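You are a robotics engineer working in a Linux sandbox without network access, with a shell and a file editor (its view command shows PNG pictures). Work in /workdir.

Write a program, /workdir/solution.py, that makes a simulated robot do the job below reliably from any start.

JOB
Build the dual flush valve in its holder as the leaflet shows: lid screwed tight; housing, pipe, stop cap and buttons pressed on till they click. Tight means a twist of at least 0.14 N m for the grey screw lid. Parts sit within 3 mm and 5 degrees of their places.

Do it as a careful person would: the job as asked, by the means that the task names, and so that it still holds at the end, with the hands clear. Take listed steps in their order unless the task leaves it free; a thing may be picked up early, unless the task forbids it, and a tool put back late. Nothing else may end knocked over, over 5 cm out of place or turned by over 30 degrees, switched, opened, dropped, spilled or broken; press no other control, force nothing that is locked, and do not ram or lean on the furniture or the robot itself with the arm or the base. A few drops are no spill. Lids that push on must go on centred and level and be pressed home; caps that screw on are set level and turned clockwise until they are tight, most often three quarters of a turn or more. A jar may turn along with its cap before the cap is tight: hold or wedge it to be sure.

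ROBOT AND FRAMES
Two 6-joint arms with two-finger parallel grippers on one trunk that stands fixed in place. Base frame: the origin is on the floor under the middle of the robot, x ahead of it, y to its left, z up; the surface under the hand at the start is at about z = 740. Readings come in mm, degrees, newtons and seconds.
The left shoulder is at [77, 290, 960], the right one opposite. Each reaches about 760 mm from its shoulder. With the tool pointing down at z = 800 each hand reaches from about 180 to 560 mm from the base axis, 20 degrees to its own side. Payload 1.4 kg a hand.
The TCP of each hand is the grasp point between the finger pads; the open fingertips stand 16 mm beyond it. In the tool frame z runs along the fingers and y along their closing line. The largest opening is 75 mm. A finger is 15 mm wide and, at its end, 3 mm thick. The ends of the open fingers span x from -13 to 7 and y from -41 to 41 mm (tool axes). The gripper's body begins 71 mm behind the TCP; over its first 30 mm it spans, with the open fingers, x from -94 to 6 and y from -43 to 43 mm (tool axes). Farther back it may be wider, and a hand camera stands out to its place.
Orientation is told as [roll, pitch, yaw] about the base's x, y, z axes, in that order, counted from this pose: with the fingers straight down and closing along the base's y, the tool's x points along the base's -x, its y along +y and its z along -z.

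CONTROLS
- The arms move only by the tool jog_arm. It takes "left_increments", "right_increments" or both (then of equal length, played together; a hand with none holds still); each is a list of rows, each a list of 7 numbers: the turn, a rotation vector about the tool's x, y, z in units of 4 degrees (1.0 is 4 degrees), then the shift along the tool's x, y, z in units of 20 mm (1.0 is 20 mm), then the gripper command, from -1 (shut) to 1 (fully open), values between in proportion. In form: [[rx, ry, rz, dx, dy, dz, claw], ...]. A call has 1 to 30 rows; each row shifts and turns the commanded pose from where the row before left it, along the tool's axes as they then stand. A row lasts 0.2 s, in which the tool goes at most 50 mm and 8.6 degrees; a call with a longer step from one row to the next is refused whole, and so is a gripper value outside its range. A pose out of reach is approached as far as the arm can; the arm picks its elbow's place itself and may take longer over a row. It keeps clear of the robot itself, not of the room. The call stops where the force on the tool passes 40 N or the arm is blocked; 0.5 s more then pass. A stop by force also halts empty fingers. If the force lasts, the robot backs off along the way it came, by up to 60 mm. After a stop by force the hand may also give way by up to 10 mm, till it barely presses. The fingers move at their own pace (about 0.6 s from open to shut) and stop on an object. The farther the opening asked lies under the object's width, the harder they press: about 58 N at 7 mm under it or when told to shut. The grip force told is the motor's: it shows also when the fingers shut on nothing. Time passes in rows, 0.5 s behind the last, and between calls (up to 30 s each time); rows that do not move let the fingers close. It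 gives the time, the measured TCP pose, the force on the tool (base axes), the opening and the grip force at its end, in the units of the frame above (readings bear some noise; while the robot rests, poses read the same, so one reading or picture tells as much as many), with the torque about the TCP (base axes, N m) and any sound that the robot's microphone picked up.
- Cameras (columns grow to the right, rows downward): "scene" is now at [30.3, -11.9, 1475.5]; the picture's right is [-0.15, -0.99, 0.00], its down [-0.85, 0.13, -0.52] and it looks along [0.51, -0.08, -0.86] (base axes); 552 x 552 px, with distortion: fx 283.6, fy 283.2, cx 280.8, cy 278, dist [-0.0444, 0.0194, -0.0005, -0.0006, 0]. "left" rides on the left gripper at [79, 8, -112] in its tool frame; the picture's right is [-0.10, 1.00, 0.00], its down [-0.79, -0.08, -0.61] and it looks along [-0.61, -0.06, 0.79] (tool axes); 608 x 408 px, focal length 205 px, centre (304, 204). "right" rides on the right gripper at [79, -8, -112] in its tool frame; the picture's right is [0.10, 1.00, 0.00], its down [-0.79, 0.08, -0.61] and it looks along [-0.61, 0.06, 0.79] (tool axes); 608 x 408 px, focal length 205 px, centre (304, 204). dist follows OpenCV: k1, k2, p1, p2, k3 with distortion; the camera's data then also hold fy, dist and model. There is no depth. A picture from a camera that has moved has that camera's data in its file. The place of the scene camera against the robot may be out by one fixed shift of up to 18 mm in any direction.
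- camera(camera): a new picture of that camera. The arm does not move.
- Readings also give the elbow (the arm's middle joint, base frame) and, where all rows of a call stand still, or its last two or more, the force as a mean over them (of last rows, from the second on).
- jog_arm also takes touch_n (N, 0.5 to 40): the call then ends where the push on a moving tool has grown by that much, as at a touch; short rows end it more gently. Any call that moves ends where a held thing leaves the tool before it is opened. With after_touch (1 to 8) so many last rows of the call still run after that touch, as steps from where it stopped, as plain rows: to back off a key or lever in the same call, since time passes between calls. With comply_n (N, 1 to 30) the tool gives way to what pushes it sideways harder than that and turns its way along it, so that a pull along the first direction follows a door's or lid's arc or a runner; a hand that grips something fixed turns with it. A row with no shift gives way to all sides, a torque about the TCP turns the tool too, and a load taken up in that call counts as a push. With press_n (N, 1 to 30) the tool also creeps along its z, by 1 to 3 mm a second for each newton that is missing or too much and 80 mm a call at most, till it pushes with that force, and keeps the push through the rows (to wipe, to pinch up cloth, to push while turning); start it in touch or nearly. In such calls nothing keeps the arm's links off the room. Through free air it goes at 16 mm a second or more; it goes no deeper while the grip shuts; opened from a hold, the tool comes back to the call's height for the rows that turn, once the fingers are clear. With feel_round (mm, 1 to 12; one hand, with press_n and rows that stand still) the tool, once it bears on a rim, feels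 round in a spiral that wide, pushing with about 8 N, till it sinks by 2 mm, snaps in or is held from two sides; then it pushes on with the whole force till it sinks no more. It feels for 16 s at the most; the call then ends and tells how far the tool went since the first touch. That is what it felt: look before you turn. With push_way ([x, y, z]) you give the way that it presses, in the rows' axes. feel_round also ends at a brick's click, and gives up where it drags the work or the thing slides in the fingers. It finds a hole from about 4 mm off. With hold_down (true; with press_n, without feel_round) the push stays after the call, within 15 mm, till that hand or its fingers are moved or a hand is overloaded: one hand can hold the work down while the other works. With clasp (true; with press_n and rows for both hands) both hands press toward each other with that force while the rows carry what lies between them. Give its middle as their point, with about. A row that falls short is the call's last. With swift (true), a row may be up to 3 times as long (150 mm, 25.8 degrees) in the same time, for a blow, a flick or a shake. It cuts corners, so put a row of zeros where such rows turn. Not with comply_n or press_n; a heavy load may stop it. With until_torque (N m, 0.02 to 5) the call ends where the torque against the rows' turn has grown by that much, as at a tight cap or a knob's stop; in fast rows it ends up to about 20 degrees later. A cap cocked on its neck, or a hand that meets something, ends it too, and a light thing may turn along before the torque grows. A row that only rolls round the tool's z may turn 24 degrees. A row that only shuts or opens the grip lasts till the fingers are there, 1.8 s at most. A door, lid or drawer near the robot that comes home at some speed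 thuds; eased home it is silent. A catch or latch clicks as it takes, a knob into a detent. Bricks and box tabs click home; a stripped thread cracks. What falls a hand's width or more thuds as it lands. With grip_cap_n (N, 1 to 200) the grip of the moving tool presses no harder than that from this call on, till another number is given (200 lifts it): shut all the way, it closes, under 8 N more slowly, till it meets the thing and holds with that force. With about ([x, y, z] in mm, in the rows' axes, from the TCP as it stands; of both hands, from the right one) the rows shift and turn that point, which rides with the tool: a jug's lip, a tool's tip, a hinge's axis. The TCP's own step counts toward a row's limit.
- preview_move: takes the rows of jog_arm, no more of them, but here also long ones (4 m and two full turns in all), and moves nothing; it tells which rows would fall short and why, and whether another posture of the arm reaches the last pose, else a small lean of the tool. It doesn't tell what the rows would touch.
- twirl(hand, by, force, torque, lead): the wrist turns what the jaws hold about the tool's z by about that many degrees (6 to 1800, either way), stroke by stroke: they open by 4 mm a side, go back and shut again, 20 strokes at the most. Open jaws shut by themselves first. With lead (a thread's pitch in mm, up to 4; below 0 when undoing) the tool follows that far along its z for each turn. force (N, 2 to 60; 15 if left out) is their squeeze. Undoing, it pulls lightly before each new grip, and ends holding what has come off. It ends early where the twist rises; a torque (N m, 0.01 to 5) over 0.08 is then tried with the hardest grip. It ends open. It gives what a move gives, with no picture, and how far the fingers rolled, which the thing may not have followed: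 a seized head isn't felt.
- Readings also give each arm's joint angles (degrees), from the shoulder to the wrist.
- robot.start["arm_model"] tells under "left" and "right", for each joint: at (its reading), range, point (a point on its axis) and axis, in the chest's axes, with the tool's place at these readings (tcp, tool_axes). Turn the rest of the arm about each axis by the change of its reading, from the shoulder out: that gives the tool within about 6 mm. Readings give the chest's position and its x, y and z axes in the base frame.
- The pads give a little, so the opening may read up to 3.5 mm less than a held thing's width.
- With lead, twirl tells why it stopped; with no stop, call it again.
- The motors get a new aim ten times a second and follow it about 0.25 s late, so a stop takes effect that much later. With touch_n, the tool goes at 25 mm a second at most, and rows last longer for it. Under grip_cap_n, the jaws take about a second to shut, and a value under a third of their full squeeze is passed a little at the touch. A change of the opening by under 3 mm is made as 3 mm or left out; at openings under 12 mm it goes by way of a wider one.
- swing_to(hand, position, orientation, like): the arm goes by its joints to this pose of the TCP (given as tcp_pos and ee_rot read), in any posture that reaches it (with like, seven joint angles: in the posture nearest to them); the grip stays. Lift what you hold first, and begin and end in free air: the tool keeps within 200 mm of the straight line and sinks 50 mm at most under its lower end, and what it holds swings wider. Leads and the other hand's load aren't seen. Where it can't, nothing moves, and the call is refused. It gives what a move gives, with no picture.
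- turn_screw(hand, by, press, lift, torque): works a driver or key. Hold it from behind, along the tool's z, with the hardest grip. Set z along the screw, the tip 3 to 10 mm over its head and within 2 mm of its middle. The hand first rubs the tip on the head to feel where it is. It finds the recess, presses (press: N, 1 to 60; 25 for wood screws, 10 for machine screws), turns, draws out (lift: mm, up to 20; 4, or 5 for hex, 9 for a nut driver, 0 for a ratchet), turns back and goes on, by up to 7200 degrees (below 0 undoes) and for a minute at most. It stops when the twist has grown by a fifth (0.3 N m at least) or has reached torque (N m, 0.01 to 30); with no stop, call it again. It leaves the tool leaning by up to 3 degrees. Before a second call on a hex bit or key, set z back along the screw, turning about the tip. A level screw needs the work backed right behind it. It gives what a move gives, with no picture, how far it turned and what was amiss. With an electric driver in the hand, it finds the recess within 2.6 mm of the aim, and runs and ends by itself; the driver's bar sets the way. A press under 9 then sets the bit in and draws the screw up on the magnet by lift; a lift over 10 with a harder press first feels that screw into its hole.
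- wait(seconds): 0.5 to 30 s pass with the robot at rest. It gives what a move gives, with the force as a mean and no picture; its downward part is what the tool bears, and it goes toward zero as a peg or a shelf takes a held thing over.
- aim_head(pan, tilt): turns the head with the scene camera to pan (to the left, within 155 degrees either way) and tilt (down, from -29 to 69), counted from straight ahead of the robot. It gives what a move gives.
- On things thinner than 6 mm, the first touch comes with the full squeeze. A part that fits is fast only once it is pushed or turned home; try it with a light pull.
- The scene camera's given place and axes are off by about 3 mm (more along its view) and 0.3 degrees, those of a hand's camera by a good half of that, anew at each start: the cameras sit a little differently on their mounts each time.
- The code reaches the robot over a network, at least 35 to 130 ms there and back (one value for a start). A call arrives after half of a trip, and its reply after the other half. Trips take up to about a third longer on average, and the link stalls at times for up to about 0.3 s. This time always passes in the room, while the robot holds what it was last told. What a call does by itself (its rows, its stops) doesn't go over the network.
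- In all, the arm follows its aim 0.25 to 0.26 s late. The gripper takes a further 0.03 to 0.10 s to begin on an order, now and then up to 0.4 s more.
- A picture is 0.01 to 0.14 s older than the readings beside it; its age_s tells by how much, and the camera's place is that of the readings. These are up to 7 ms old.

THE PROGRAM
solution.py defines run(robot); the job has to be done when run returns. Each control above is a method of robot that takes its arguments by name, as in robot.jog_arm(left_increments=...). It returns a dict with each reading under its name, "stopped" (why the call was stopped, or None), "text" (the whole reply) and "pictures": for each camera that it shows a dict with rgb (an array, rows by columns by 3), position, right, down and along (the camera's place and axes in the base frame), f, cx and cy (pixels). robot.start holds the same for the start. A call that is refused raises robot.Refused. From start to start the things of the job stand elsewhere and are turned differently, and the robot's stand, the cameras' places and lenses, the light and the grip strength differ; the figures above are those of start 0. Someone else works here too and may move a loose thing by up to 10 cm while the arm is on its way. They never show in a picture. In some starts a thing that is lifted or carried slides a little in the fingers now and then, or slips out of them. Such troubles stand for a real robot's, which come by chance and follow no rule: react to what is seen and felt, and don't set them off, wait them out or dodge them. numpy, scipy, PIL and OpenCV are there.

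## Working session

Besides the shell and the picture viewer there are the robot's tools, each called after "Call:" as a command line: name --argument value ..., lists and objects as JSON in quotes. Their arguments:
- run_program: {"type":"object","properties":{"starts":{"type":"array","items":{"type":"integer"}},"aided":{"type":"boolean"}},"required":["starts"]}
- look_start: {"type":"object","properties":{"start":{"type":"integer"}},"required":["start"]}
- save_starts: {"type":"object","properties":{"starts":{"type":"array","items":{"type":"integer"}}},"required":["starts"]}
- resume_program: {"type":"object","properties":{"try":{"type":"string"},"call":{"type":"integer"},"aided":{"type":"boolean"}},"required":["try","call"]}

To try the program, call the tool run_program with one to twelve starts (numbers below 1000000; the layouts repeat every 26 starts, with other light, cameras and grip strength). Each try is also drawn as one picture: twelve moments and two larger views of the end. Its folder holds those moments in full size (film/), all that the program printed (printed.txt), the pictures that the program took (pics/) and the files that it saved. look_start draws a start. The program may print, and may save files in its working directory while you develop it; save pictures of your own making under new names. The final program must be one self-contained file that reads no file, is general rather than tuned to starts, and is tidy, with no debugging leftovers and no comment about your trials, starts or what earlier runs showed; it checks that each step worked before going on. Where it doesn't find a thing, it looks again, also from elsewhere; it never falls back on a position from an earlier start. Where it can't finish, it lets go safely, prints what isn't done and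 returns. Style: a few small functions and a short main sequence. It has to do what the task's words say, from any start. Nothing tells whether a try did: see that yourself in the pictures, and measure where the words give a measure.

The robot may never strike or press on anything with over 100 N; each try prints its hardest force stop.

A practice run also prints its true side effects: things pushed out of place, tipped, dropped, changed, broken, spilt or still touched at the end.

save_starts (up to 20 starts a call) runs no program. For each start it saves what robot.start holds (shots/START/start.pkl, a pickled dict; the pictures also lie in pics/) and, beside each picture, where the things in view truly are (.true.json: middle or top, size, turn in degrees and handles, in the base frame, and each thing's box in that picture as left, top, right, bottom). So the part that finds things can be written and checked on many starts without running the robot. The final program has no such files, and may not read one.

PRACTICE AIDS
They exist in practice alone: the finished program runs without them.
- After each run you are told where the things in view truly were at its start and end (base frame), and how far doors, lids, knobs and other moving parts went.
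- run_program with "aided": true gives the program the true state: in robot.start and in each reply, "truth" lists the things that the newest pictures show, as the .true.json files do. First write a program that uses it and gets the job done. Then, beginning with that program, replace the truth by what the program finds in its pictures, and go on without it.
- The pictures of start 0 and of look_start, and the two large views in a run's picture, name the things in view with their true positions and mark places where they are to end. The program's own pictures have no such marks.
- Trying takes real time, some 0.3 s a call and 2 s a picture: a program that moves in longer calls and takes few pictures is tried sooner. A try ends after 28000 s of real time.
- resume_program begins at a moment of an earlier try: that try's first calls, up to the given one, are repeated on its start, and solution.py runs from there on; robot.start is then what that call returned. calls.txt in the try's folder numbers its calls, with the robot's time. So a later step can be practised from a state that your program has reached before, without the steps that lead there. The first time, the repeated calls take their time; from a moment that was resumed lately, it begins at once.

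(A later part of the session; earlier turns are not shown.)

```bash
cd /workdir && cat src/a_geometry.py src/b_parts.py src/c_kinematics.py
```

```text
"""Builds the dual flush valve in its holder, step by step as on the leaflet.

Units are mm, degrees and newtons; a pose is a 4x4 matrix. Models of the parts are fitted to the edges in the
hand cameras' pictures, and one Kalman filter keeps the parts' poses together with the arms' calibration.
"""
from dataclasses import dataclass
from functools import cached_property, lru_cache

import cv2
import numpy as np
from scipy.linalg import block_diag
from scipy.spatial import cKDTree
from scipy.spatial.transform import Rotation

TABLE = 740.0
UP = np.array([0.0, 0.0, 1.0])
RAD = np.pi / 180


class Trouble(Exception):
    """A step did not work as it should."""


# ---------------------------------------------------------------- poses

def length(v):
    return np.linalg.norm(v, axis=-1)


def unit(v):
    return v / np.maximum(length(v)[..., None], 1e-9)


def stack(*columns):
    return np.stack(np.broadcast_arrays(*columns), -1).astype(float)


def skew(v):
    return np.cross(np.eye(3), np.asarray(v, float)[..., None, :])


def pose(turn=(0, 0, 0), shift=(0, 0, 0)):
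    """Pose, or array of poses, from a rotation vector and a shift."""
    turn = np.radians(turn)
    angle, K = length(turn)[..., None, None], skew(unit(turn))
    T = np.zeros(np.broadcast_shapes(turn.shape, np.shape(shift))[:-1] + (4, 4))
    T[..., :3, :3] = np.eye(3) + np.sin(angle) * K + (1 - np.cos(angle)) * K @ K
    T[..., :3, 3], T[..., 3, 3] = shift, 1
    return T


def at(x=0.0, y=0.0, z=0.0, yaw=0.0):
    return pose(stack(0, 0, yaw), stack(x, y, z))


def pitched(angle):
    return pose(stack(0, angle, 0))


def turned(T, yaw, point):
    """T turned about the upright line through the point."""
    return at(*point, yaw) @ at(*-point) @ T


def inv(T):
    return np.linalg.inv(T)


def apply(T, points):
    shift = T[..., :3, 3] if points.ndim == 1 else T[..., None, :3, 3]
    return points @ T[..., :3, :3].swapaxes(-1, -2) + shift


def twist(T):
    """Rotation vector and shift of a pose, as six numbers."""
    return np.concatenate([Rotation.from_matrix(T[..., :3, :3]).as_rotvec(degrees=True), T[..., :3, 3]], -1)


def nudged(T, step):
    return T @ pose(step[..., :3], step[..., 3:])


def adjoint(T):
    """Matrix that tells a small twist of a frame as the twist of the frame T that is fixed to it."""
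    R = T[:3, :3].T
    return np.block([[R, np.zeros((3, 3))], [-RAD * R @ skew(T[:3, 3]), R]])


def between(a, b, step):
    """Poses on the straight way from a to b, about `step` mm or a third as many degrees apart."""
    move = twist(inv(a) @ b)
    count = int(max(length(move[3:]), 3 * length(move[:3])) / step) + 1
    return nudged(a, np.arange(1, count + 1)[:, None] / count * move)


def heading(v):
    return np.degrees(np.arctan2(v[..., 1], v[..., 0]))


def angle_between(a, b):
    return np.degrees(np.arccos(np.clip((unit(a) * unit(b)).sum(-1), -1, 1)))


def wrapped(angle, period=360):
    return (angle + period / 2) % period - period / 2


# ---------------------------------------------------------------- solids

def spaced(span, step=2.5):
    count = max(2, int(span / step + 0.6))
    return (np.arange(count)[:, None] + 0.5) / count


def edge_rows(points, along, face_a, face_b, bevel):
    """Edge samples as rows of point, tangent, the two faces' normals and the edge's radius."""
    return np.c_[np.hstack(np.broadcast_arrays(points, along, face_a, face_b)), np.full(len(points), bevel)]


def slab(z, dz, z0, z1):
    a, b = (z0 - z) / (dz + 1e-12), (z1 - z) / (dz + 1e-12)
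    return np.maximum(np.minimum(a, b), 0), np.minimum(np.maximum(a, b), 1)


class Round:
    """Upright cylinder, with a bore if `hole` is given."""

    def __init__(self, radius, z0, z1, hole=0.0, x=0.0, y=0.0, bevel=0.4):
        self.radius, self.z0, self.z1, self.hole, self.bevel = radius, z0, z1, hole, bevel
        self.centre = np.array([x, y, 0.0])

    def edges(self):
        rows = []
        for radius, side, bevel in ((self.radius, 1, self.bevel), (self.hole, -1, 0.4)):
            if radius > 0:
                a = 2 * np.pi * spaced(max(2 * np.pi * radius, 35))
                out = np.c_[np.cos(a), np.sin(a), 0 * a]
                for z, up in ((self.z0, -1), (self.z1, 1)):
                    core = self.centre + out * (radius - side * bevel) + UP * (z - up * bevel)
                    rows.append(edge_rows(core, np.cross(UP, out), side * out, up * UP, bevel))
        return np.vstack(rows)

    def limbs(self, eye):
        """The two lines where the wall turns away from the eye."""
        d = eye - self.centre
        middle, half = np.arctan2(d[1], d[0]), np.arccos(min(1, self.radius / max(length(d[:2]), 1e-6)))
        height = self.z1 - self.z0 - 2 * self.bevel
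        if height < 3 or half == 0:
            return np.zeros((0, 13))
        line = self.centre + UP * (self.z0 + self.bevel + height * spaced(height))
        outs = [np.array([np.cos(a), np.sin(a), 0]) for a in (middle - half, middle + half)]
        return np.vstack([edge_rows(line + out * self.radius, UP, out + unit(d), out - unit(d), 0) for out in outs])

    def hides(self, p, d, slack):
        """Which segments from p to p + d pass through the solid, shrunk by slack."""
        p = p - self.centre
        lo, hi = slab(p[:, 2], d[:, 2], self.z0 + slack, self.z1 - slack)
        a, b = (d[:, :2] ** 2).sum(1) + 1e-9, (p[:, :2] * d[:, :2]).sum(1)
        miss = (p[:, :2] ** 2).sum(1) - b * b / a
        half = np.sqrt(np.maximum((self.radius - slack) ** 2 - miss, 0) / a)
        lo, hi = np.maximum(lo, -b / a - half), np.minimum(hi, -b / a + half)
        if not self.hole:
            return lo < hi
        half = np.sqrt(np.maximum((self.hole + slack) ** 2 - miss, 0) / a)
        return (lo < hi) & ((lo < -b / a - half) | (hi > -b / a + half))

    def sideways(self, p):
        r = length((p - self.centre)[..., :2])
        return np.maximum(r - self.radius, self.hole - r if self.hole else -1e3)


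class Prism:
    """Upright prism over a convex outline that is listed anticlockwise."""

    def __init__(self, outline, z0, z1, bevel=0.4):
        self.corners = np.c_[np.array(outline, float), np.zeros(len(outline))]
        self.sides = np.roll(self.corners, -1, 0) - self.corners
        self.normals = unit(np.cross(self.sides, UP))
        self.offsets = (self.normals * self.corners).sum(1)
        self.z0, self.z1, self.bevel = z0, z1, bevel

    def edges(self):
        rows, b = [], self.bevel
        for corner, side, out, before in zip(self.corners, self.sides, self.normals, np.roll(self.normals, 1, 0)):
            line = corner + side * spaced(length(side)) - b * out
            rows += [edge_rows(line + UP * (z - up * b), unit(side), out, up * UP, b)
                     for z, up in ((self.z0, -1), (self.z1, 1))]
            if out @ before < 0.8:
                z = self.z0 + (self.z1 - self.z0) * spaced(self.z1 - self.z0)
                rows.append(edge_rows(corner - b * (out + before) / (1 + out @ before) + UP * z, UP, out, before, b))
        return np.vstack(rows)

    def limbs(self, eye):
        return np.zeros((0, 13))

    def hides(self, p, d, slack):
        lo, hi = slab(p[:, 2], d[:, 2], self.z0 + slack, self.z1 - slack)
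        rate = d @ self.normals.T + 1e-12
        cut = (self.offsets - slack - p @ self.normals.T) / rate
        return np.maximum(lo, np.where(rate < 0, cut, 0).max(1)) < np.minimum(hi, np.where(rate > 0, cut, 1).min(1))

    def sideways(self, p):
        return (p @ self.normals.T - self.offsets).max(-1)


def box(x0, x1, y0, y1, z0, z1, bevel=0.4, yaw=0):
    corners = np.array([(x0, y0, 0), (x1, y0, 0), (x1, y1, 0), (x0, y1, 0)], float)
    return Prism(apply(at(yaw=yaw), corners)[:, :2], z0, z1, bevel)


def segment(radius, chord, z0, z1):
    """The piece of a disc that lies beyond x = chord."""
    a = np.arccos(chord / radius) * np.linspace(-1, 1, 14)
    return Prism(radius * np.c_[np.cos(a), np.sin(a)], z0, z1)


class Shape:
    """A union of solids."""

    def __init__(self, *solids):
        self.solids = solids
        self.rows = np.vstack([s.edges() for s in solids])
        self.low, self.high = self.rows[:, :3].min(0) - 1, self.rows[:, :3].max(0) + 1
        self.middle = (self.low + self.high) / 2
        self.reach = length(self.rows[:, :3] - self.middle).max() + 1

    def distance(self, p):
        return np.min([np.maximum(s.sideways(p), np.maximum(s.z0 - p[..., 2], p[..., 2] - s.z1))
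                       for s in self.solids], axis=0)

    @cached_property
    def cloud(self):
        """Points just under the surface, about 4 mm apart, in random order."""
        count = int(np.prod(self.high - self.low).clip(4e4, 3e5))
        points = np.random.default_rng(0).uniform(self.low, self.high, (count, 3))
        points = points[np.abs(self.distance(points) + 0.4) < 0.4]
        return points[np.sort(np.unique((points // 4).astype(int), axis=0, return_index=True)[1])]

    def hides(self, p, eye, slack=0.3):
        """Which points the shape hides from the eye."""
        d = eye - p
        t = np.clip(((self.middle - p) * d).sum(1) / (d * d).sum(1), 0, 1)
        near = np.flatnonzero(length(p + t[:, None] * d - self.middle) < self.reach - min(slack, 0))
        hidden = np.zeros(len(p), bool)
        for solid in self.solids if len(near) else ():
            hidden[near] |= solid.hides(p[near], d[near], slack)
        return hidden

    def outline(self, eye):
        """Edge points seen from the eye, their normals across the line of sight, and which lie on the silhouette."""
        rows = np.vstack([self.rows] + [s.limbs(eye) for s in self.solids])
        p, along, a, b, bevel = rows[:, :3], rows[:, 3:6], rows[:, 6:9], rows[:, 9:12], rows[:, 12:]
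        sight = unit(eye - p)
        facing = ((a * sight).sum(1) > 0).astype(int) + ((b * sight).sum(1) > 0)
        across = np.cross(along, sight)
        normal = unit(across) * np.sign((across * (a + b)).sum(1, keepdims=True) + 1e-9)
        p = p + bevel * np.where(facing[:, None] == 1, normal, unit(a + b))
        seen = (facing > 0) & (length(across) > 0.25)
        seen[seen] = ~self.hides((p + 0.6 * bevel * unit(a + b))[seen], eye)
        p, normal = p[seen], normal[seen]
        return p, normal, ~self.hides(2 * p - eye + 0.9 * normal, eye, 0)
# ---------------------------------------------------------------- the valve

@dataclass
class Grip:
    """The fingers close across the upright line through (x, 0), and reach down to z."""
    z: float
    width: float
    x: float = 0.0
    yaws: tuple = None
    cost: float = 0.0


@dataclass(eq=False)
class Part:
    name: str
    colour: str
    shape: Shape
    symmetry: int = 0         # smallest turn after which it looks the same; 0 for a round part
    base: 'Part' = None       # what it is mounted on
    place: np.ndarray = None  # its pose on that base
    entry: float = 0.0        # height over its place at which it begins to fit
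    snug: float = 0.0         # height over its place at which it meets its last tight fit
    release: tuple = (0,)     # heights over its place at which it may be let go
    clicks: bool = False
    grips: tuple = ()
    squeeze: float = 30.0


HOLDER = Part('holder', 'black', Shape(
    box(-80, 80, -50, 50, 0, 4.8, 1), Round(30.1, 4.8, 24.8, 20.3, bevel=0.8), box(-54.2, -39.9, -8, 8, 4.8, 25, 0.8),
    box(36.6, 56, -22.5, -14.6, 4.8, 35.6, 1), box(36.6, 56, 14.6, 22.5, 4.8, 35.6, 1),
    box(36.6, 56, -14.6, 14.6, 4.8, 24.8, 0.8),
    *[Round(3.9, 4.8, 6.2, x=x, y=y) for x in (-68, 68) for y in (-38, 38)]), 360)
SEAT = Part('valve seat', 'white', Shape(
    Round(19.9, 0, 17.1), Round(30.1, 17.1, 22), Round(26.1, 22, 29, bevel=1), Round(11.2, 29, 32, bevel=1),
    Round(4.1, 32, 77, bevel=1.5), box(-55, -28, -8, 8, 17.5, 22), Round(6.1, 22, 57, x=-48),
    Round(3, 57, 115.6, x=-48, bevel=1.5), Round(14, 17.1, 36.4, 11.5, x=47), box(28, 35.5, -11, 11, 17.5, 22)),
    360, HOLDER, at(z=8.5), 17, 17, grips=(Grip(46, 8), Grip(58, 8, cost=0.5)))
WASHER = Part('seal washer', 'red', Shape(Round(22, 0, 4, 11.4, bevel=0.7)),
              0, SEAT, at(z=29), 48, 3, (1,), grips=(Grip(-0.5, 43), Grip(0.8, 43, cost=2)), squeeze=2)
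TUBE = Part('lift tube', 'grey', Shape(Round(21.3, 0, 2.8), Round(9.9, 2.8, 96, bevel=2), Round(14.5, 23.5, 28.3)),
            0, SEAT, at(z=33), 44, 44, (0, 10, 20), grips=(Grip(45, 20), Grip(68, 20, cost=0.5)))
BLUE = Part('blue float', 'blue', Shape(Round(21.9, 0, 29.2, 10.4, bevel=1.8)),
            0, TUBE, at(z=28), 68, 68, (0, 20, 40), grips=(Grip(10, 44),))
RING = Part('ring weight', 'chrome', Shape(Round(17.1, 0, 8.9, 10.7, bevel=0.7)),
            0, TUBE, at(z=58), 38, 38, (0, 10, 20), grips=(Grip(2, 34),))
HOUSING = Part('housing', 'white', Shape(
    Round(28.6, 0, 16.2, 26.8), Round(28.6, 44, 83.7, 26.8, bevel=0.01), Round(28.59, 83.7, 89.7, 26.8, bevel=0),
    Round(28.6, 89.7, 100, 23.4, bevel=0.01), Round(24.9, 100, 113.7, 23.4),
    *[box(26.4, 28.2, -5.9, 5.9, 16.2, 44, 0.1, yaw) for yaw in (45, 135, 225, 315)]),
    90, SEAT, at(z=22), 107, 7, (0,), True, (Grip(72, 57), Grip(52, 57, cost=0.5)), 60)
GREEN = Part('green float', 'green', Shape(Round(14.8, 0, 27.2, 3.2, bevel=1.6)),
             0, SEAT, at(x=-48, z=57), 59, 59, (0, 20, 40), grips=(Grip(11, 30),))
CAP = Part('stop cap', 'yellow', Shape(Round(8, 0, 13, bevel=1.5)),
           0, SEAT, at(x=-48, z=106.5), 9, 9, (0,), True, (Grip(3, 16),), 60)
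PIPE = Part('overflow pipe', 'black', Shape(Round(10.7, 0, 119.7, 8.7, bevel=0.7)),
            0, SEAT, at(x=47, z=22.5), 14, 14, (0,), True, (Grip(75, 21), Grip(100, 21, cost=0.5)), 60)
LID = Part('screw lid', 'grey', Shape(
    Round(28.8, 0, 14.6), Round(28.1, 14.6, 17.9, 24.8), *[box(x - 3, x + 3, -6.8, 6.8, 14.6, 22.5) for x in (-8.9, 14.2)]),
    360, HOUSING, at(z=103.5), 10, 10, (6,), grips=(Grip(4, 57.5),))
SMALL = Part('small button', 'chrome', Shape(
    segment(23.9, 6.4, 7.7, 15.5), Round(1.9, 15, 15.55, x=14, bevel=0)),
    360, LID, at(z=14.6), 8, 8, (0,), True, (Grip(6.5, 17.5, 15.2, (90, 270)),), 60)
LARGE = Part('large button', 'chrome', Shape(
    segment(24, -3.1, 7.8, 15.6), Round(4.2, 15, 15.65, x=8.7, bevel=0)),
    360, LID, at(z=14.6, yaw=180), 8, 8, (0,), True, (Grip(6.5, 48, 0, (0, 180)), Grip(6.5, 27, 10.5, (90, 270))), 60)
STEPS = [SEAT, WASHER, TUBE, BLUE, RING, HOUSING, GREEN, CAP, PIPE, LID, SMALL, LARGE]

PEG_BOARD = Shape(box(-27, 143, -32, 32, 0, 8), box(-14, 14, -14, 14, 8, 16), Round(5, 8, 34, x=57), Round(8, 8, 34, x=113))
# ---------------------------------------------------------------- arm and gripper

JOINT_AXES = np.eye(3)[[2, 1, 1, 1, 0, 2]]
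LINKS = [np.eye(4), at(x=20), at(z=264) @ pitched(-90), at(245, 0, 60) @ pitched(-90), at(z=-74), np.eye(4)]
WRIST_TO_TOOL = at(-44, 0, -166.3) @ pitched(180)
LOWEST = np.array([-125, -86, 19, -87, -87, -117])
HIGHEST = np.array([125, 116, 160, 87, 87, 117])
STIFFNESS = np.array([80, 80, 80, 10, 10, 10]) * 1000 * RAD  # N mm for each degree
WIDEST = 75.0

# The gripper in slices along the tool's z: its least x, its greatest x and a finger's thickness.
SLICES, BACKS, FRONTS, THICKNESS = np.array([
    (-240, -80, -10, 0), (-86, -76, -12, 0), (-85, -92, 2, 0), (-72, -95, 7, 24), (-50, -96, 7, 23), (-42, -70, 7, 18),
    (-30, -51, 7, 13), (-10, -30, 6.5, 6.5), (0, -20, 6, 4.5), (16, -6, 4.5, 2.5)]).T
CAMERA_BODY = np.array([86.0, 0.0, -121.0])


def joint_frames(q):
    """Poses of the six joints and of the tool, from the foot of the arm."""
    frames, T = [], np.eye(4)
    for i, link in enumerate(LINKS):
        T = T @ link @ pose(q[..., i, None] * JOINT_AXES[i])
        frames.append(T)
    return frames + [T @ WRIST_TO_TOOL]


def forward(q):
    return joint_frames(q)[-1]


def jacobian(q):
    """Twist of the tool, in its own axes, for a degree of each joint."""
    *frames, tool = joint_frames(q)
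    return np.column_stack([adjoint(inv(T) @ tool)[:, :3] @ axis for T, axis in zip(frames, JOINT_AXES)])


def inverse(T):
    """Joint angles for tool poses. Beyond reach, the elbow's angle goes on falling by a degree for each mm."""
    wrist = T @ inv(WRIST_TO_TOOL)
    azimuth = heading(wrist[..., :3, 3])
    W = at(yaw=-azimuth) @ wrist
    pitch = np.arctan2(W[..., 0, 2], W[..., 2, 2])
    lean, roll = -np.arcsin(W[..., 1, 2].clip(-1, 1)), np.arctan2(W[..., 1, 0], W[..., 1, 1])
    r, z = W[..., 0, 3] - 20 + 74 * np.sin(pitch), W[..., 2, 3] + 74 * np.cos(pitch)
    span, upper, lower = np.hypot(r, z), 264, np.hypot(245, 60)
    bend = np.arccos(((span ** 2 - upper ** 2 - lower ** 2) / (2 * upper * lower)).clip(-1, 1))
    shoulder = np.arctan2(r, z) - np.arctan2(lower * np.sin(bend), upper + lower * np.cos(bend))
    elbow = bend + np.arctan2(60, 245) - RAD * np.maximum(span - upper - lower, 0)
    return stack(azimuth, *np.degrees([shoulder, elbow, pitch + np.pi - shoulder - elbow, lean, roll]))


def leeway(q):
    """Degrees to the nearest joint limit; those of a nearly straight elbow count for less."""
    return np.minimum((q - LOWEST) / [1, 1, 3, 1, 1, 1], HIGHEST - q).min(-1)


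def gripper_distance(p, gap):
    """Distance from the gripper, roughly, of points in the tool's frame."""
    x, y, z = p[..., 0], np.abs(p[..., 1]), p[..., 2]
    outer = np.where(z > -72, gap / 2 + np.interp(z, SLICES, THICKNESS), np.where(z > -86, 46, 34))
    across = np.maximum(y - outer, np.minimum(gap / 2 - y, z + 57))
    along = np.maximum(x - np.interp(z, SLICES, FRONTS), 0.7 * (np.interp(z, SLICES, BACKS) - x))
    return np.maximum(np.maximum(across, along), np.maximum(z - 16, -240 - z))


def hand_distance(p, gap, side):
    """The same for the gripper together with its camera and the camera's stalk."""
    p = p - [0, 8 * side, 0]
    stalk = np.maximum(np.hypot(p[..., 1], p[..., 2] + 116) - 8, np.abs(p[..., 0] - 35) - 50)
    return np.minimum(gripper_distance(p + [0, 8 * side, 0], gap), np.minimum(stalk, length(p - CAMERA_BODY) - 19))


def hand_corners(gap):
    """The hand's outermost points."""
    y = gap / 2 + THICKNESS
    corners = [stack(x, side * y, SLICES) for x in (BACKS, FRONTS) for side in (-1, 1)]
    return np.vstack(corners + [CAMERA_BODY + [(x, y, z) for x, z in ((2.5, 16.5), (17, -2.5)) for y in (-20, 20)]])
```

```bash
cd /workdir && cat src/d_filter.py src/e_arm.py
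```

```text
# ---------------------------------------------------------------- estimation

class Frame:
    """A pose, and its twist for a change of the filter's state."""

    def __init__(self, T, J):
        self.T, self.J = T, J

    def __matmul__(self, other):
        return Frame(self.T @ other.T, adjoint(other.T) @ self.J + other.J)

    def inverse(self):
        return Frame(inv(self.T), -adjoint(inv(self.T)) @ self.J)


class Filter:
    """Kalman filter over the errors of its members' estimates."""

    def __init__(self):
        self.cov, self.members = np.zeros((0, 0)), []

    def join(self, member, sigmas):
        member.slots = slice(len(self.cov), len(self.cov) + len(sigmas))
        self.cov = block_diag(self.cov, np.diag(np.square(sigmas)))
        self.members.append(member)

    def spread(self, frame):
        return frame.J @ self.cov @ frame.J.T

    def update(self, frame, info, pull, noise=0):
        """Takes in a measurement of the frame's twist: its information matrix, and that times the twist."""
        shared = self.cov @ frame.J.T
        gain = shared @ inv(np.eye(6) + info @ (frame.J @ shared + noise))
        self.cov = self.cov - gain @ info @ shared.T
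        self.cov = (self.cov + self.cov.T) / 2
        for member in self.members:
            member.nudge(gain[member.slots] @ pull)

    def expect(self, frame, T, sigmas):
        """Takes in that the frame is known to lie at T."""
        info = np.diag(1 / np.square(sigmas))
        self.update(frame, info, info @ twist(inv(frame.T) @ T))

    def redefine(self, slots, J, noise):
        """Some slots become a linear function of the state, plus noise."""
        F = np.eye(len(self.cov))
        F[slots] = J
        self.cov = F @ self.cov @ F.T
        self.cov[slots, slots] += noise


class Link:
    """A pose that the filter estimates."""

    def __init__(self, kalman, T, sigmas):
        self.kalman, self.local = kalman, T
        kalman.join(self, sigmas)

    def nudge(self, step):
        if self.local is not None:
            self.local = nudged(self.local, step)

    def own(self):
        return Frame(self.local, np.eye(len(self.kalman.cov))[self.slots])


class Body(Link):
    """What is believed about a part: where it is, and which arm holds it."""

    def __init__(self, kalman, part):
        super().__init__(kalman, None, np.zeros(6))
        self.part, self.shape = part, part.shape
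        self.arm, self.mounted, self.score, self.last_seen = None, False, 0.0, None

    @property
    def known(self):
        return self.local is not None

    @property
    def T(self):
        return self.arm.tool @ self.local if self.arm else self.local

    @property
    def centre(self):
        return apply(self.T, self.shape.middle)

    def frame(self):
        return self.arm.frame() @ self.own() if self.arm else self.own()

    def noise(self, T, sigmas):
        """Covariance of the twist at T, for errors in the outer frame's axes about the part's middle."""
        A = adjoint(at(*-apply(T, self.shape.middle)) @ T)
        return A @ np.diag(np.square(sigmas)) @ A.T

    def put(self, T, sigmas):
        self.local, self.arm = T, None
        self.kalman.redefine(self.slots, 0, self.noise(T, sigmas))

    def loosen(self, sigmas):
        self.kalman.cov[self.slots, self.slots] += self.noise(self.local, sigmas)

    def hand_to(self, arm):
        """From now on the part moves with this arm, or with none."""
        frame = arm.frame().inverse() @ self.frame() if arm else self.frame()
        self.local, self.arm = frame.T, arm
        self.kalman.redefine(self.slots, frame.J, 0)

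    def forget(self):
        self.last_seen = self.centre
        self.local, self.arm, self.mounted, self.score = None, None, False, 0.0
# ---------------------------------------------------------------- moving an arm

ROW_UNITS = np.array([4, 4, 4, 20, 20, 20])
FRICTION = np.array([0.3, 1.35, 0.6, 0.55, 0.55, 0.55])  # degrees by which a moving joint trails its command
LEANS = stack(*np.meshgrid(*[np.linspace(-2.4, 2.4, 5)] * 3)).reshape(-1, 3)


def camera_pose(shot):
    axes = np.column_stack([shot['right'], shot['down'], shot['along']])
    return pose(Rotation.from_matrix(axes).as_rotvec(degrees=True), shot['position'])


def joint_line(a, b, step):
    """Joint angles from a to b, with the tool going about `step` mm from one to the next."""
    tools = forward(np.linspace(a, b, 9))
    moves = twist(inv(tools[:-1]) @ tools[1:])
    count = int(8 * np.maximum(length(moves[:, 3:]), 5.5 * length(moves[:, :3])).max() / step) + 1
    return np.linspace(a, b, count + 1)[1:]


class Arm:
    """One arm: its calibration, and moves that make up for the friction in its soft joints."""

    PLAY = 0.12  # how far a joint's true angle strays from the calibrated one

    def __init__(self, robot, kalman, name):
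        self.robot, self.kalman, self.name = robot, kalman, name
        self.side = 1 if name == 'left' else -1
        self.nominal = at(60, 300 * self.side, 960)
        self.read(robot.start)
        self.aim, self.command, self.seen_at = self.q, forward(self.q), self.q
        self.opening, self.load = WIDEST, None
        self.way, self.sag = np.zeros(6), np.array([0, -0.2, -0.15, 0, 0, 0])
        self.foot = Link(kalman, self.nominal, [0.5] * 3 + [8] * 3)
        mount = inv(self.foot.local @ forward(self.q)) @ camera_pose(robot.start['pictures'][name])
        self.mount = Link(kalman, mount, [0.2] * 3 + [1.3] * 3)
        self.errors = np.zeros((5, 6))
        kalman.join(self, np.r_[[1, 1, 1, 3, 2, 2], np.repeat([1, 0.7, 0.15, self.PLAY], 6)])

    def read(self, reply):
        """Takes the joint angles, refined by the finer reading of the tool's position."""
        a = reply[self.name + '_joint angles']
        q = np.array([-self.side * a[0], a[1], a[3], a[4], self.side * (a[5] - 90), self.side * a[6]])
        miss = apply(inv(self.nominal @ forward(q)), np.array(reply[self.name + '_tcp_pos']))
        self.q = q + np.linalg.pinv(jacobian(q)[3:], 0.05) @ miss
        self.gap, self.torque = reply[self.name + '_finger_gap'], reply[self.name + '_torque'][2]

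    def causes(self, q):
        """What each joint's error is proportional to: offset, gravity, gearing, backlash and chance."""
        upper, lower, hand = (np.radians(np.cumsum(q[..., 1:4], -1) - [0, 104, 180])[..., i] for i in range(3))
        wrist = -0.12 * np.sin(hand)
        elbow = wrist + 0.25 * np.cos(lower)
        gravity = stack(0, elbow + 0.45 * np.sin(upper), elbow, wrist, 0, 0)
        return stack(1, gravity, np.radians(q - [0, 40, 70, 60, 0, 0]), self.way, 1)

    def error(self, q):
        return (self.causes(q) * self.errors.T).sum(-1)

    def nudge(self, step):
        self.errors = self.errors + step.reshape(5, 6)

    def tool_at(self, q):
        return self.foot.local @ forward(q + self.error(q))

    def joints_for(self, T):
        """What the joints read when the tool truly is at T."""
        q = inverse(inv(self.foot.local) @ T)
        return q - self.error(q - self.errors[0])

    @property
    def tool(self):
        return self.tool_at(self.q)

    def frame(self):
        q = self.q + self.error(self.q)
        J = np.zeros((6, len(self.kalman.cov)))
        J[:, self.slots] = np.hstack([jacobian(q) * cause for cause in self.causes(self.q).T])
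        return self.foot.own() @ Frame(forward(q), J)

    def refresh(self):
        """The chance errors are drawn anew as far as the arm has moved."""
        keep = np.exp(-np.abs(self.q - self.seen_at).max() / 3 - 0.05)
        slots = slice(self.slots.stop - 6, self.slots.stop)
        self.kalman.redefine(slots, keep * np.eye(len(self.kalman.cov))[slots],
                             (1 - keep ** 2) * self.PLAY ** 2 * np.eye(6))
        self.errors[-1] *= keep
        self.seen_at = self.q

    def row(self, aim):
        """The next row, which takes the commanded pose to these joint angles."""
        step = (twist(inv(self.command) @ forward(aim)) / ROW_UNITS).round(2)
        self.aim, self.command = aim, nudged(self.command, step * ROW_UNITS)
        return [*step.tolist(), 2 * self.opening / WIDEST - 1]

    def send(self, aims, rest=0, **options):
        """Plays commanded joint angles, one for each row, and returns the text of the replies."""
        aims = np.clip(aims, LOWEST - [0, 1, 4, 0.5, 0.5, 0.5], HIGHEST + 0.5)
        rows = [self.row(q) for aim in [*aims] + [aims[-1]] * rest for q in joint_line(self.aim, aim, 44)]
        text = ''
        for first in range(0, len(rows), 30):
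            reply = self.robot.jog_arm(**{self.name + '_increments': rows[first:first + 30]}, **options)
            self.read(reply)
            text += reply['text']
            if reply['stopped']:
                self.resume()
                raise Trouble(reply['stopped'])
        return text

    def resume(self):
        """Where the commanded pose is unknown, as after a stop, sets it to where the tool is."""
        self.aim, self.command = self.q, forward(self.q)
        T = self.nominal @ self.command
        angles = Rotation.from_matrix((T @ pitched(180))[:3, :3]).as_euler('xyz', degrees=True)
        self.read(self.robot.swing_to(hand=self.name, position=T[:3, 3].tolist(), orientation=angles.tolist()))

    def follow(self, path, rest=1, push=0, **options):
        """Takes the joints through the path, each led by its friction; `push` adds to the commanded angles."""
        last, aims = self.q, []
        for q in path:
            moves = np.abs(q - last) > 0.4 * FRICTION.clip(0, 0.6)
            self.way, last = np.where(moves, np.sign(q - last), self.way), np.where(moves, q, last)
            aims.append(q + self.sag + FRICTION * self.way)
        return self.send(np.array(aims) + push, rest, **options)

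    def slide(self, T, step=8, **options):
        """Goes straight to T."""
        return self.follow(self.joints_for(between(self.tool, T, step)), **options)

    def land(self, T, tip, height=16):
        """Backs off and comes straight down to T with the point `tip`, leaning so that no joint stands still."""
        q = self.joints_for(T)
        over = self.joints_for(at(z=height) @ T @ pose(shift=tip) @ pose(LEANS) @ pose(shift=-tip))
        merit = (np.abs(over - q) / [1, 1.5, 1.5, 1.5, 1.5, 1.5]).clip(0, 1) + 0.2 * (np.sign(q - over) == self.way)
        over = over[np.argmax(merit.sum(1) - 0.15 * length(LEANS) + leeway(over).clip(None, 0))]
        aims = np.linspace(over, q, 6) + self.sag + FRICTION * np.sign(q - over)
        self.way = np.sign(q - over)
        back = over + self.sag - 0.7 * FRICTION * self.way
        return self.send([(self.aim + back) / 2, back, *aims], rest=1)

    def settle(self, T, tip=np.zeros(3), within=(1.5, 1.5)):
        """Lands at T, again and again with a corrected aim, until `tip` is that near sideways and in height."""
        for turn in range(7):
            self.land(T, tip)
            self.sag = (self.sag + (self.joints_for(T) - self.q) * (0.8, 0.5, 0.4)[min(turn, 2)]).clip(-3, 3)
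            miss = apply(self.tool, tip) - apply(T, tip)
            if length(miss[:2]) < within[0] * (1 + turn / 6) and abs(miss[2]) < within[1] * (1 + turn / 6):
                break

    def thrust(self, force, tip):
        """What has to be added to the commanded angles for the point `tip` to push with this force."""
        rates = self.tool[:3, :3] @ (adjoint(pose(shift=tip)) @ jacobian(self.q))[3:]
        return force @ rates / RAD / STIFFNESS

    def fingers(self, opening, squeeze=30):
        self.opening = min(opening, WIDEST)
        return self.send([self.aim], rest=1, grip_cap_n=squeeze)
```

```bash
cd /workdir && cat src/f_vision.py src/g_world.py
```

```text
# ---------------------------------------------------------------- pictures

# Colours as log(red / green), log(green / blue) and a small share of the log brightness against the table's.
COLOURS = {'wood': (0.21, 0.39, -0.02), 'black': (0.06, 0.04, -0.17), 'grey': (0.02, 0.02, -0.07),
           'white': (0.01, 0.03, 0.02), 'red': (0.85, 0.12, 0), 'blue': (-0.32, -0.34, -0.04),
           'green': (-0.35, 0.45, -0.04), 'yellow': (0.13, 0.82, 0.02)}
SHADES = {'black': {'grey': 0.3}, 'grey': {'white': 0.7, 'black': 0.6}, 'white': {'grey': 0.7},
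          'chrome': {'white': 1, 'grey': 1, 'black': 0.9}}
NORMAL_SAMPLES = np.random.default_rng(1).normal(size=(1500, 6)) * np.linspace(0, 1.5, 1500)[:, None] ** 0.5


def sample(image, uv):
    """Values of the image at pixel positions; zero outside it."""
    flat = uv.reshape(-1, 2).astype(np.float32)
    padded = np.resize(flat, (len(flat) // 256 + 1, 256, 2))
    values = cv2.remap(image, padded, None, cv2.INTER_LINEAR).reshape(-1, *image.shape[2:])
    return values[:len(flat)].reshape(uv.shape[:-1] + image.shape[2:])


def thinned(items, count):
    return items[::len(items) // count + 1]


@lru_cache(maxsize=None)
def gripper_depth(arm, gap, focal, width, height):
    """For each pixel of a hand camera, how far it sees before it meets its own gripper."""
    u, v = np.meshgrid(np.arange(1, width, 2) - width / 2, np.arange(1, height, 2) - height / 2)
    rays, depth = stack(u / focal, v / focal, 1), np.full(u.shape, 1e4, np.float32)
    near = (np.abs(rays[..., 0]) < 1) & (rays[..., 1] > -0.3)
    steps = np.arange(60.0, 160, 2)
    inside = gripper_distance(apply(arm.mount.local, rays[near][:, None] * steps[:, None]), gap) < 1.5
    depth[near] = np.where(inside.any(1), steps[inside.argmax(1)], 1e4)
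    return cv2.resize(depth, (width, height), interpolation=cv2.INTER_NEAREST)


@dataclass
class Edges:
    """Edge points of a model as a camera should see them."""
    points: np.ndarray   # in the part's frame
    pixels: np.ndarray
    normals: np.ndarray  # in the picture
    outer: np.ndarray    # which lie on the silhouette
    J: np.ndarray        # pixels along the normal for a twist of the part
    share: float         # how much of the silhouette is in view


@dataclass
class Fit:
    T: np.ndarray        # the part's pose in the camera's frame
    info: np.ndarray
    pull: np.ndarray
    score: float
    share: float


class Picture:
    """A hand camera's picture, to which models are fitted. Poses are in the camera's frame."""

    def __init__(self, shot, arm):
        self.focal, self.centre = shot['f'], np.array([shot['cx'], shot['cy']]) - 0.5
        self.rgb = cv2.GaussianBlur(shot['rgb'].astype(np.float32), (0, 0), 0.6)
        self.depth = gripper_depth(arm, round(arm.gap), self.focal, *self.rgb.shape[1::-1]).copy()
        self.depth[:3] = self.depth[-3:] = self.depth[:, :3] = self.depth[:, -3:] = 0
        self.faint = (3 + 0.05 * self.rgb.mean(2, keepdims=True))
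        self.dx, self.dy = (cv2.Scharr(self.rgb, -1, *order) / 32 / self.faint for order in ((1, 0), (0, 1)))
        self.classes, self.maps = self.classify(), {}

    def classify(self):
        """Each pixel's chance of being of each colour. The grey gripper serves as the white reference."""
        logs = np.log(self.rgb + 4)
        hue = -np.diff(logs, axis=2)
        hue -= np.median(hue[-78:-8, 250:360], axis=(0, 1))
        wood = length(hue - COLOURS['wood'][:2]) < 0.12
        light = np.median(logs[wood, 0]) if wood.sum() > 500 else np.log(170)
        values = np.dstack([hue, 0.15 * (logs.max(2) - light)])
        chances = {name: np.exp(-length(values - np.float32(c)) / 0.035) + 1e-30 for name, c in COLOURS.items()}
        total = sum(chances.values())
        return {name: (chance / total).astype(np.float32) for name, chance in chances.items()}

    def tint(self, colour, blur=0.7):
        if (colour, blur) not in self.maps:
            shades = {**SHADES.get(colour, {}), colour: 1}
            chance = sum(share * self.classes[name] for name, share in shades.items() if name in self.classes)
            self.maps[colour, blur] = cv2.GaussianBlur(chance, (0, 0), blur)
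        return self.maps[colour, blur]

    def directions(self, blur):
        """The edges' directions, as doubled angles so that dark-light and light-dark agree."""
        if blur not in self.maps:
            xx, yy, xy = (self.dx ** 2).sum(2), (self.dy ** 2).sum(2), (self.dx * self.dy).sum(2)
            field = np.dstack([xx - yy, 2 * xy]) / (xx + yy + 1.5)[..., None]
            self.maps[blur] = cv2.GaussianBlur(field, (0, 0), blur)
        return self.maps[blur]

    def project(self, points):
        return points[..., :2] / np.maximum(points[..., 2:], 1) * self.focal + self.centre

    def in_view(self, points, others=()):
        seen = (points[..., 2] > 30) & (points[..., 2] < sample(self.depth, self.project(points).round()))
        for shape, T in others:
            if seen.any() and length(np.cross(unit(points[seen]), apply(T, shape.middle))).min() < shape.reach:
                seen[seen] = ~shape.hides(apply(inv(T), points[seen]), inv(T)[:3, 3], -0.5)
        return seen

    def edges(self, shape, T, others):
        p, normal, outer = shape.outline(inv(T)[:3, 3])
        points, N = apply(T, p), normal @ T[:3, :3].T
        pixels, seen = self.project(points), self.in_view(points, others)
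        share = seen[outer].mean() if outer.any() else 0.0
        inner, rim = np.flatnonzero(seen & ~outer), np.flatnonzero(seen & outer)
        if len(inner) and len(rim):
            apart, nearest = cKDTree(pixels[rim]).query(pixels[inner])
            seen[inner[(apart < 3) & (np.abs((N[rim[nearest]] * N[inner]).sum(1)) > 0.7)]] = False
        p, N, normal = p[seen], N[seen], normal[seen]
        rate = normal * self.focal / (points[seen, 2] * length(N[:, :2]))[:, None]
        return Edges(p, pixels[seen], unit(N[:, :2]), outer[seen], np.c_[RAD * np.cross(p, rate), rate], share)

    def peaks(self, edges, span):
        """Offsets along each normal at which the picture has an edge, and how clear each is."""
        offsets = np.arange(-span, span + 0.1, 0.5)
        uv = edges.pixels[:, None] + offsets[:, None] * edges.normals[:, None]
        dx, dy, nx, ny = sample(self.dx, uv), sample(self.dy, uv), *edges.normals.T[..., None, None]
        across, along = cv2.GaussianBlur(length(dx * nx + dy * ny), (3, 1), 0), length(dx * ny - dy * nx)
        left, middle, right = across[:, :-2], across[:, 1:-1], across[:, 2:]
        peak = (middle > left) & (middle >= right) & (middle > 2 * along[:, 1:-1])
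        offsets = offsets[1:-1] + peak * 0.25 * (left - right) / np.minimum(left + right - 2 * middle, -1e-6)
        return offsets, peak * middle ** 2 / (middle ** 2 + 1)

    def coloured(self, part, T):
        """Points of the part that should show its colour. Chrome mirrors the table except on top."""
        cloud = part.shape.cloud
        if part.colour == 'chrome':
            cloud = cloud[cloud[:, 2] > cloud[:, 2].max() - 1.5]
        return cloud[:120]

    def search(self, part, T, cov, edges, others):
        """The best of many poses drawn about T, in ever closer rounds."""
        keep = thinned(np.flatnonzero(edges.outer), 110), thinned(np.flatnonzero(~edges.outer), 50)
        keep = np.concatenate(keep)
        points, normals = edges.points[keep], edges.normals[keep]
        doubled = np.c_[normals[:, 0] ** 2 - normals[:, 1] ** 2, 2 * normals.prod(1)] / len(keep)
        inside = self.coloured(part, T)
        inside = inside[self.in_view(apply(T, inside), others)][:40]
        draws = NORMAL_SAMPLES @ np.linalg.cholesky(cov).T * [1, 1, part.symmetry > 0, 1, 1, 1]
        spread, best, size = np.sqrt(((edges.J @ cov) * edges.J).sum(1).mean()), np.zeros(6), 1.0
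        while spread * size > 1.2:
            blur = float(np.clip(np.round(spread * size / 3), 1, 6))
            steps = best + size * draws
            poses = nudged(T, steps)
            score = (sample(self.directions(blur), self.project(apply(poses, points))) * doubled).sum((1, 2))
            score *= 1 + 0.5 * blur
            if len(inside):
                score += sample(self.tint(part.colour, blur), self.project(apply(poses, inside))).mean(1)
            best = steps[np.argmax(score - 0.004 * ((steps @ inv(cov)) * steps).sum(1))]
            size /= 2.5
        return best

    def fit(self, part, guess, cov, others):
        """Fits the model to the picture's edges, from a guess with this covariance. None if too little shows."""
        cov = cov + np.diag([0, 0, 400 * (part.symmetry == 0), 0, 0, 0])
        T, prior = guess, inv(cov)
        for span, sigma in ((0, 0), (4, 1.6), (3, 0.9), (2.5, 0.6)):
            edges = self.edges(part.shape, T, others)
            if edges.share < 0.2 or edges.outer.sum() < 6:
                return None
            if not span:
                T = nudged(T, self.search(part, T, cov, edges, others))
                continue
            offsets, clear = self.peaks(edges, span)
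            J, step = np.c_[edges.J, edges.outer], np.zeros(7)
            trust = np.where(edges.outer, 1, 0.5) * min(0.3, 50 / len(J)) / sigma ** 2
            off = np.r_[twist(inv(guess) @ T), 0]
            stiff = block_diag(prior, 1 / 0.2 ** 2)
            for _ in range(5):
                near = clear * np.exp(-0.5 * ((offsets - (J @ step)[:, None]) / sigma) ** 2)
                found = near.sum(1) / (near.sum(1) + 0.25)
                miss = (near * offsets).sum(1) / (near.sum(1) + 1e-9)
                info, pull = (J.T * found * trust) @ J, J.T @ (found * trust * miss)
                step = np.linalg.solve(info + stiff, pull - stiff @ off)
            T = nudged(T, step[:6])
        spill = info[:6, 6] / (info[6, 6] + stiff[6, 6])
        info, pull = info[:6, :6] - np.outer(spill, info[6, :6]), pull[:6] - spill * pull[6]
        inside = apply(T, self.coloured(part, T))
        inside = inside[self.in_view(inside, others)]
        colour = sample(self.tint(part.colour), self.project(inside)).mean() if len(inside) else 0.5
        support = np.average(found, weights=np.where(edges.outer, 1, 0.4)) / 0.75
        return Fit(T, info, pull + info @ off[:6], support * min(1, colour / 0.7), edges.share)
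# ---------------------------------------------------------------- finding and following the parts

SEEN, FOUND = 0.45, 0.65  # least scores of a fit that confirms a part's pose, and of one that finds it anew
GRID = stack(*np.meshgrid(np.arange(100.0, 900, 5), np.arange(-750.0, 750, 5), indexing='ij'), TABLE)


def resting(part, tilt, roll=0.0, height=0.0):
    """The part's pose on the table at this tilt, with its middle over the origin."""
    T = pitched(tilt) @ at(yaw=roll)
    middle = apply(T, part.shape.middle) if tilt % 180 else np.zeros(3)
    lowest = apply(T, part.shape.rows[:, :3])[:, 2].min() - 0.4 if tilt else 0
    return at(-middle[0], -middle[1], TABLE + height - lowest) @ T


def likely_poses(part):
    """The ways in which the part may stand or lie at the start."""
    if part is HOUSING:
        rests = [resting(part, 90, roll) for roll in (0, 30, 60)]
        return [at(yaw=yaw) @ T for T in rests for yaw in range(0, 360, 15)] + [resting(part, 0)]
    height = {WASHER: 16, PIPE: 8}.get(part, 0)
    poses = [resting(part, 0, yaw, height) for yaw in range(0, max(part.symmetry, 1), 15)]
    return poses + [at(yaw=yaw) @ resting(part, 97) for yaw in range(0, 360, 15) if part is TUBE]


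class World:
    """The two arms and all that is believed about the things on the table."""

    def __init__(self, robot):
        self.robot, self.kalman = robot, Filter()
        self.arms = [Arm(robot, self.kalman, name) for name in ('left', 'right')]
        self.bodies = {part: Body(self.kalman, part) for part in [HOLDER] + STEPS}
        self.bare = np.zeros(GRID.shape[:2], np.float32)
        self.peg_board = np.zeros((0, 3))

    def known(self):
        return sorted((body for body in self.bodies.values() if body.known), key=lambda body: -body.shape.reach)

    def others(self, but, camera):
        return [(other.shape, inv(camera) @ other.T) for other in self.known() if other not in but]

    def shoot(self, arm):
        arm.refresh()
        return Picture(self.robot.camera(camera=arm.name)['pictures'][arm.name], arm)

    def track(self, arm, picture, body, doubt=None):
        """Fits the body where it is believed to be, or as far off as `doubt` if that is clearly better.

        Returns the score, which is None where the body is out of view."""
        camera = arm.frame() @ arm.mount.own()
        frame = camera.inverse() @ body.frame()
        if length(apply(frame.T, body.shape.middle)) > 300 + 8 * body.shape.reach:
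            return None
        rough = np.diag(np.square([8 / body.shape.reach] * 3 + [0.15] * 3))
        cov, others = self.kalman.spread(frame) + rough, self.others([body], camera.T)
        fit = picture.fit(body.part, frame.T, cov, others)
        if doubt is not None:
            moved = picture.fit(body.part, frame.T, cov + body.noise(body.local, doubt), others)
            if moved and moved.score > max(FOUND - 0.1, fit.score + 0.08 if fit else 0):
                body.loosen(doubt)
                fit = moved
        if fit and fit.score > SEEN:
            self.kalman.update(frame, fit.info, fit.pull, rough)
        return fit and fit.score

    def candidates(self, picture, camera, body, poses):
        """The few poses on the table that best suit the colours: the part's own inside, the table's all round."""
        part, found, view = body.part, [], inv(camera)
        where = GRID[length(GRID - camera[:3, 3]) < 380 + 6 * body.shape.reach]
        tint = picture.tint(part.colour) * (picture.depth > 1e3)
        wood = np.maximum(picture.tint('wood'), 0.5 * (picture.depth < 1e3)).astype(np.float32)
        for T in poses:
            inside = apply(T, picture.coloured(part, T)[:48])
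            spots = where - [0, 0, TABLE]
            for count in (3, 10):
                chance = sample(tint, picture.project(apply(view, spots[:, None] + inside[:count]))).mean(1)
                spots = spots[chance > 0.45]
            if not len(spots):
                continue
            ways = at(yaw=np.arange(0, 360, 22.5))[:, :3, 0]
            around = inside[(inside @ ways.T).argmax(0)] + 9 * ways
            score = (sample(tint, picture.project(apply(view, spots[:, None] + inside))).mean(1)
                     + 0.7 * sample(wood, picture.project(apply(view, spots[:, None] + around))).mean(1))
            found += [(score[i], at(*spots[i]) @ T) for i in np.argsort(-score)[:12]]
        best = []
        for score, T in sorted(found, key=lambda item: -item[0]):
            marks = apply(T, part.shape.cloud[:12])
            if score > 0.95 and all(length(marks - other).mean() > 4 + 0.15 * part.shape.reach for other, _ in best):
                best.append((marks, T))
            if len(best) == 6:
                break
        return [T for _, T in best]

    def rivals(self, body, T):
        """The bodies that this one would overlap at T."""
        cloud = apply(T, body.shape.cloud[:150])
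        return [other for other in self.known() if other is not body
                and length(other.centre - cloud.mean(0)) < other.shape.reach + body.shape.reach
                and (other.shape.distance(apply(inv(other.T), cloud)) < 3).mean() > 0.1]

    def find(self, arm, picture, body, guesses, least):
        """Fits the part from each guess, and takes the best fit if it scores more than `least`."""
        camera = arm.frame() @ arm.mount.own()
        doubt = np.sqrt(np.diag(self.kalman.spread(camera)))
        best = (least, None, None)
        for T in guesses:
            rivals = self.rivals(body, T)
            sight = apply(T, body.shape.middle) - camera.T[:3, 3]
            ray = np.r_[0, 0, 0, sight @ T[:3, :3] / sight[2] * min(doubt[3:].max(), 3 + 5 * doubt[:3].max())]
            cov = body.noise(T, [0.7 * doubt[:3].max()] * 2 + [7, 4, 4, 1]) + np.outer(ray, ray)
            cov[2, 2] += 100 * (body.part is HOUSING)
            fit = picture.fit(body.part, inv(camera.T) @ T, cov, self.others([body] + rivals, camera.T))
            score = fit.score * min(1, 0.3 + fit.share) if fit else 0
            if score > max([best[0]] + [other.score + 0.05 + other.mounted for other in rivals]):
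                best = (score, fit, T)
        if best[1] is None:
            return False
        body.score, fit, T = best
        for other in self.rivals(body, T):
            other.forget()
        body.put(T, [0.3, 0.3, 10, 50, 50, 0.4])
        self.kalman.cov[body.slots, body.slots][2, 2] += 200 * (body.part is HOUSING)
        self.kalman.update(camera.inverse() @ body.frame(), fit.info, fit.pull, 0.05 * np.eye(6))
        return True

    def search(self, arm, picture, body, least):
        guesses = self.candidates(picture, arm.tool @ arm.mount.local, body, likely_poses(body.part))
        return self.find(arm, picture, body, guesses, least) and self.try_reversed(arm, picture, body)

    def try_reversed(self, arm, picture, body):
        """Some parts look much the same when turned end for end: keeps the better of the two fits."""
        if body.part.symmetry:
            self.find(arm, picture, body, [turned(body.T, 180, body.centre)], body.score)
        return True

    def map_table(self, arm, picture):
        points = apply(inv(arm.tool @ arm.mount.local), GRID)
        near = picture.in_view(points) & (length(points) < 550)
        self.bare = np.maximum(self.bare, near * sample(picture.tint('wood', 2), picture.project(points)))

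    def look(self, arm, seek=(), doubts=None):
        """Takes a picture, follows what is known and searches for the bodies in `seek`. Returns the scores."""
        picture = self.shoot(arm)
        scores = {body: self.track(arm, picture, body, (doubts or {}).get(body)) for body in self.known()}
        for body in seek:
            self.search(arm, picture, body, max(FOUND, body.score + 0.03))
        self.map_table(arm, picture)
        return scores
```

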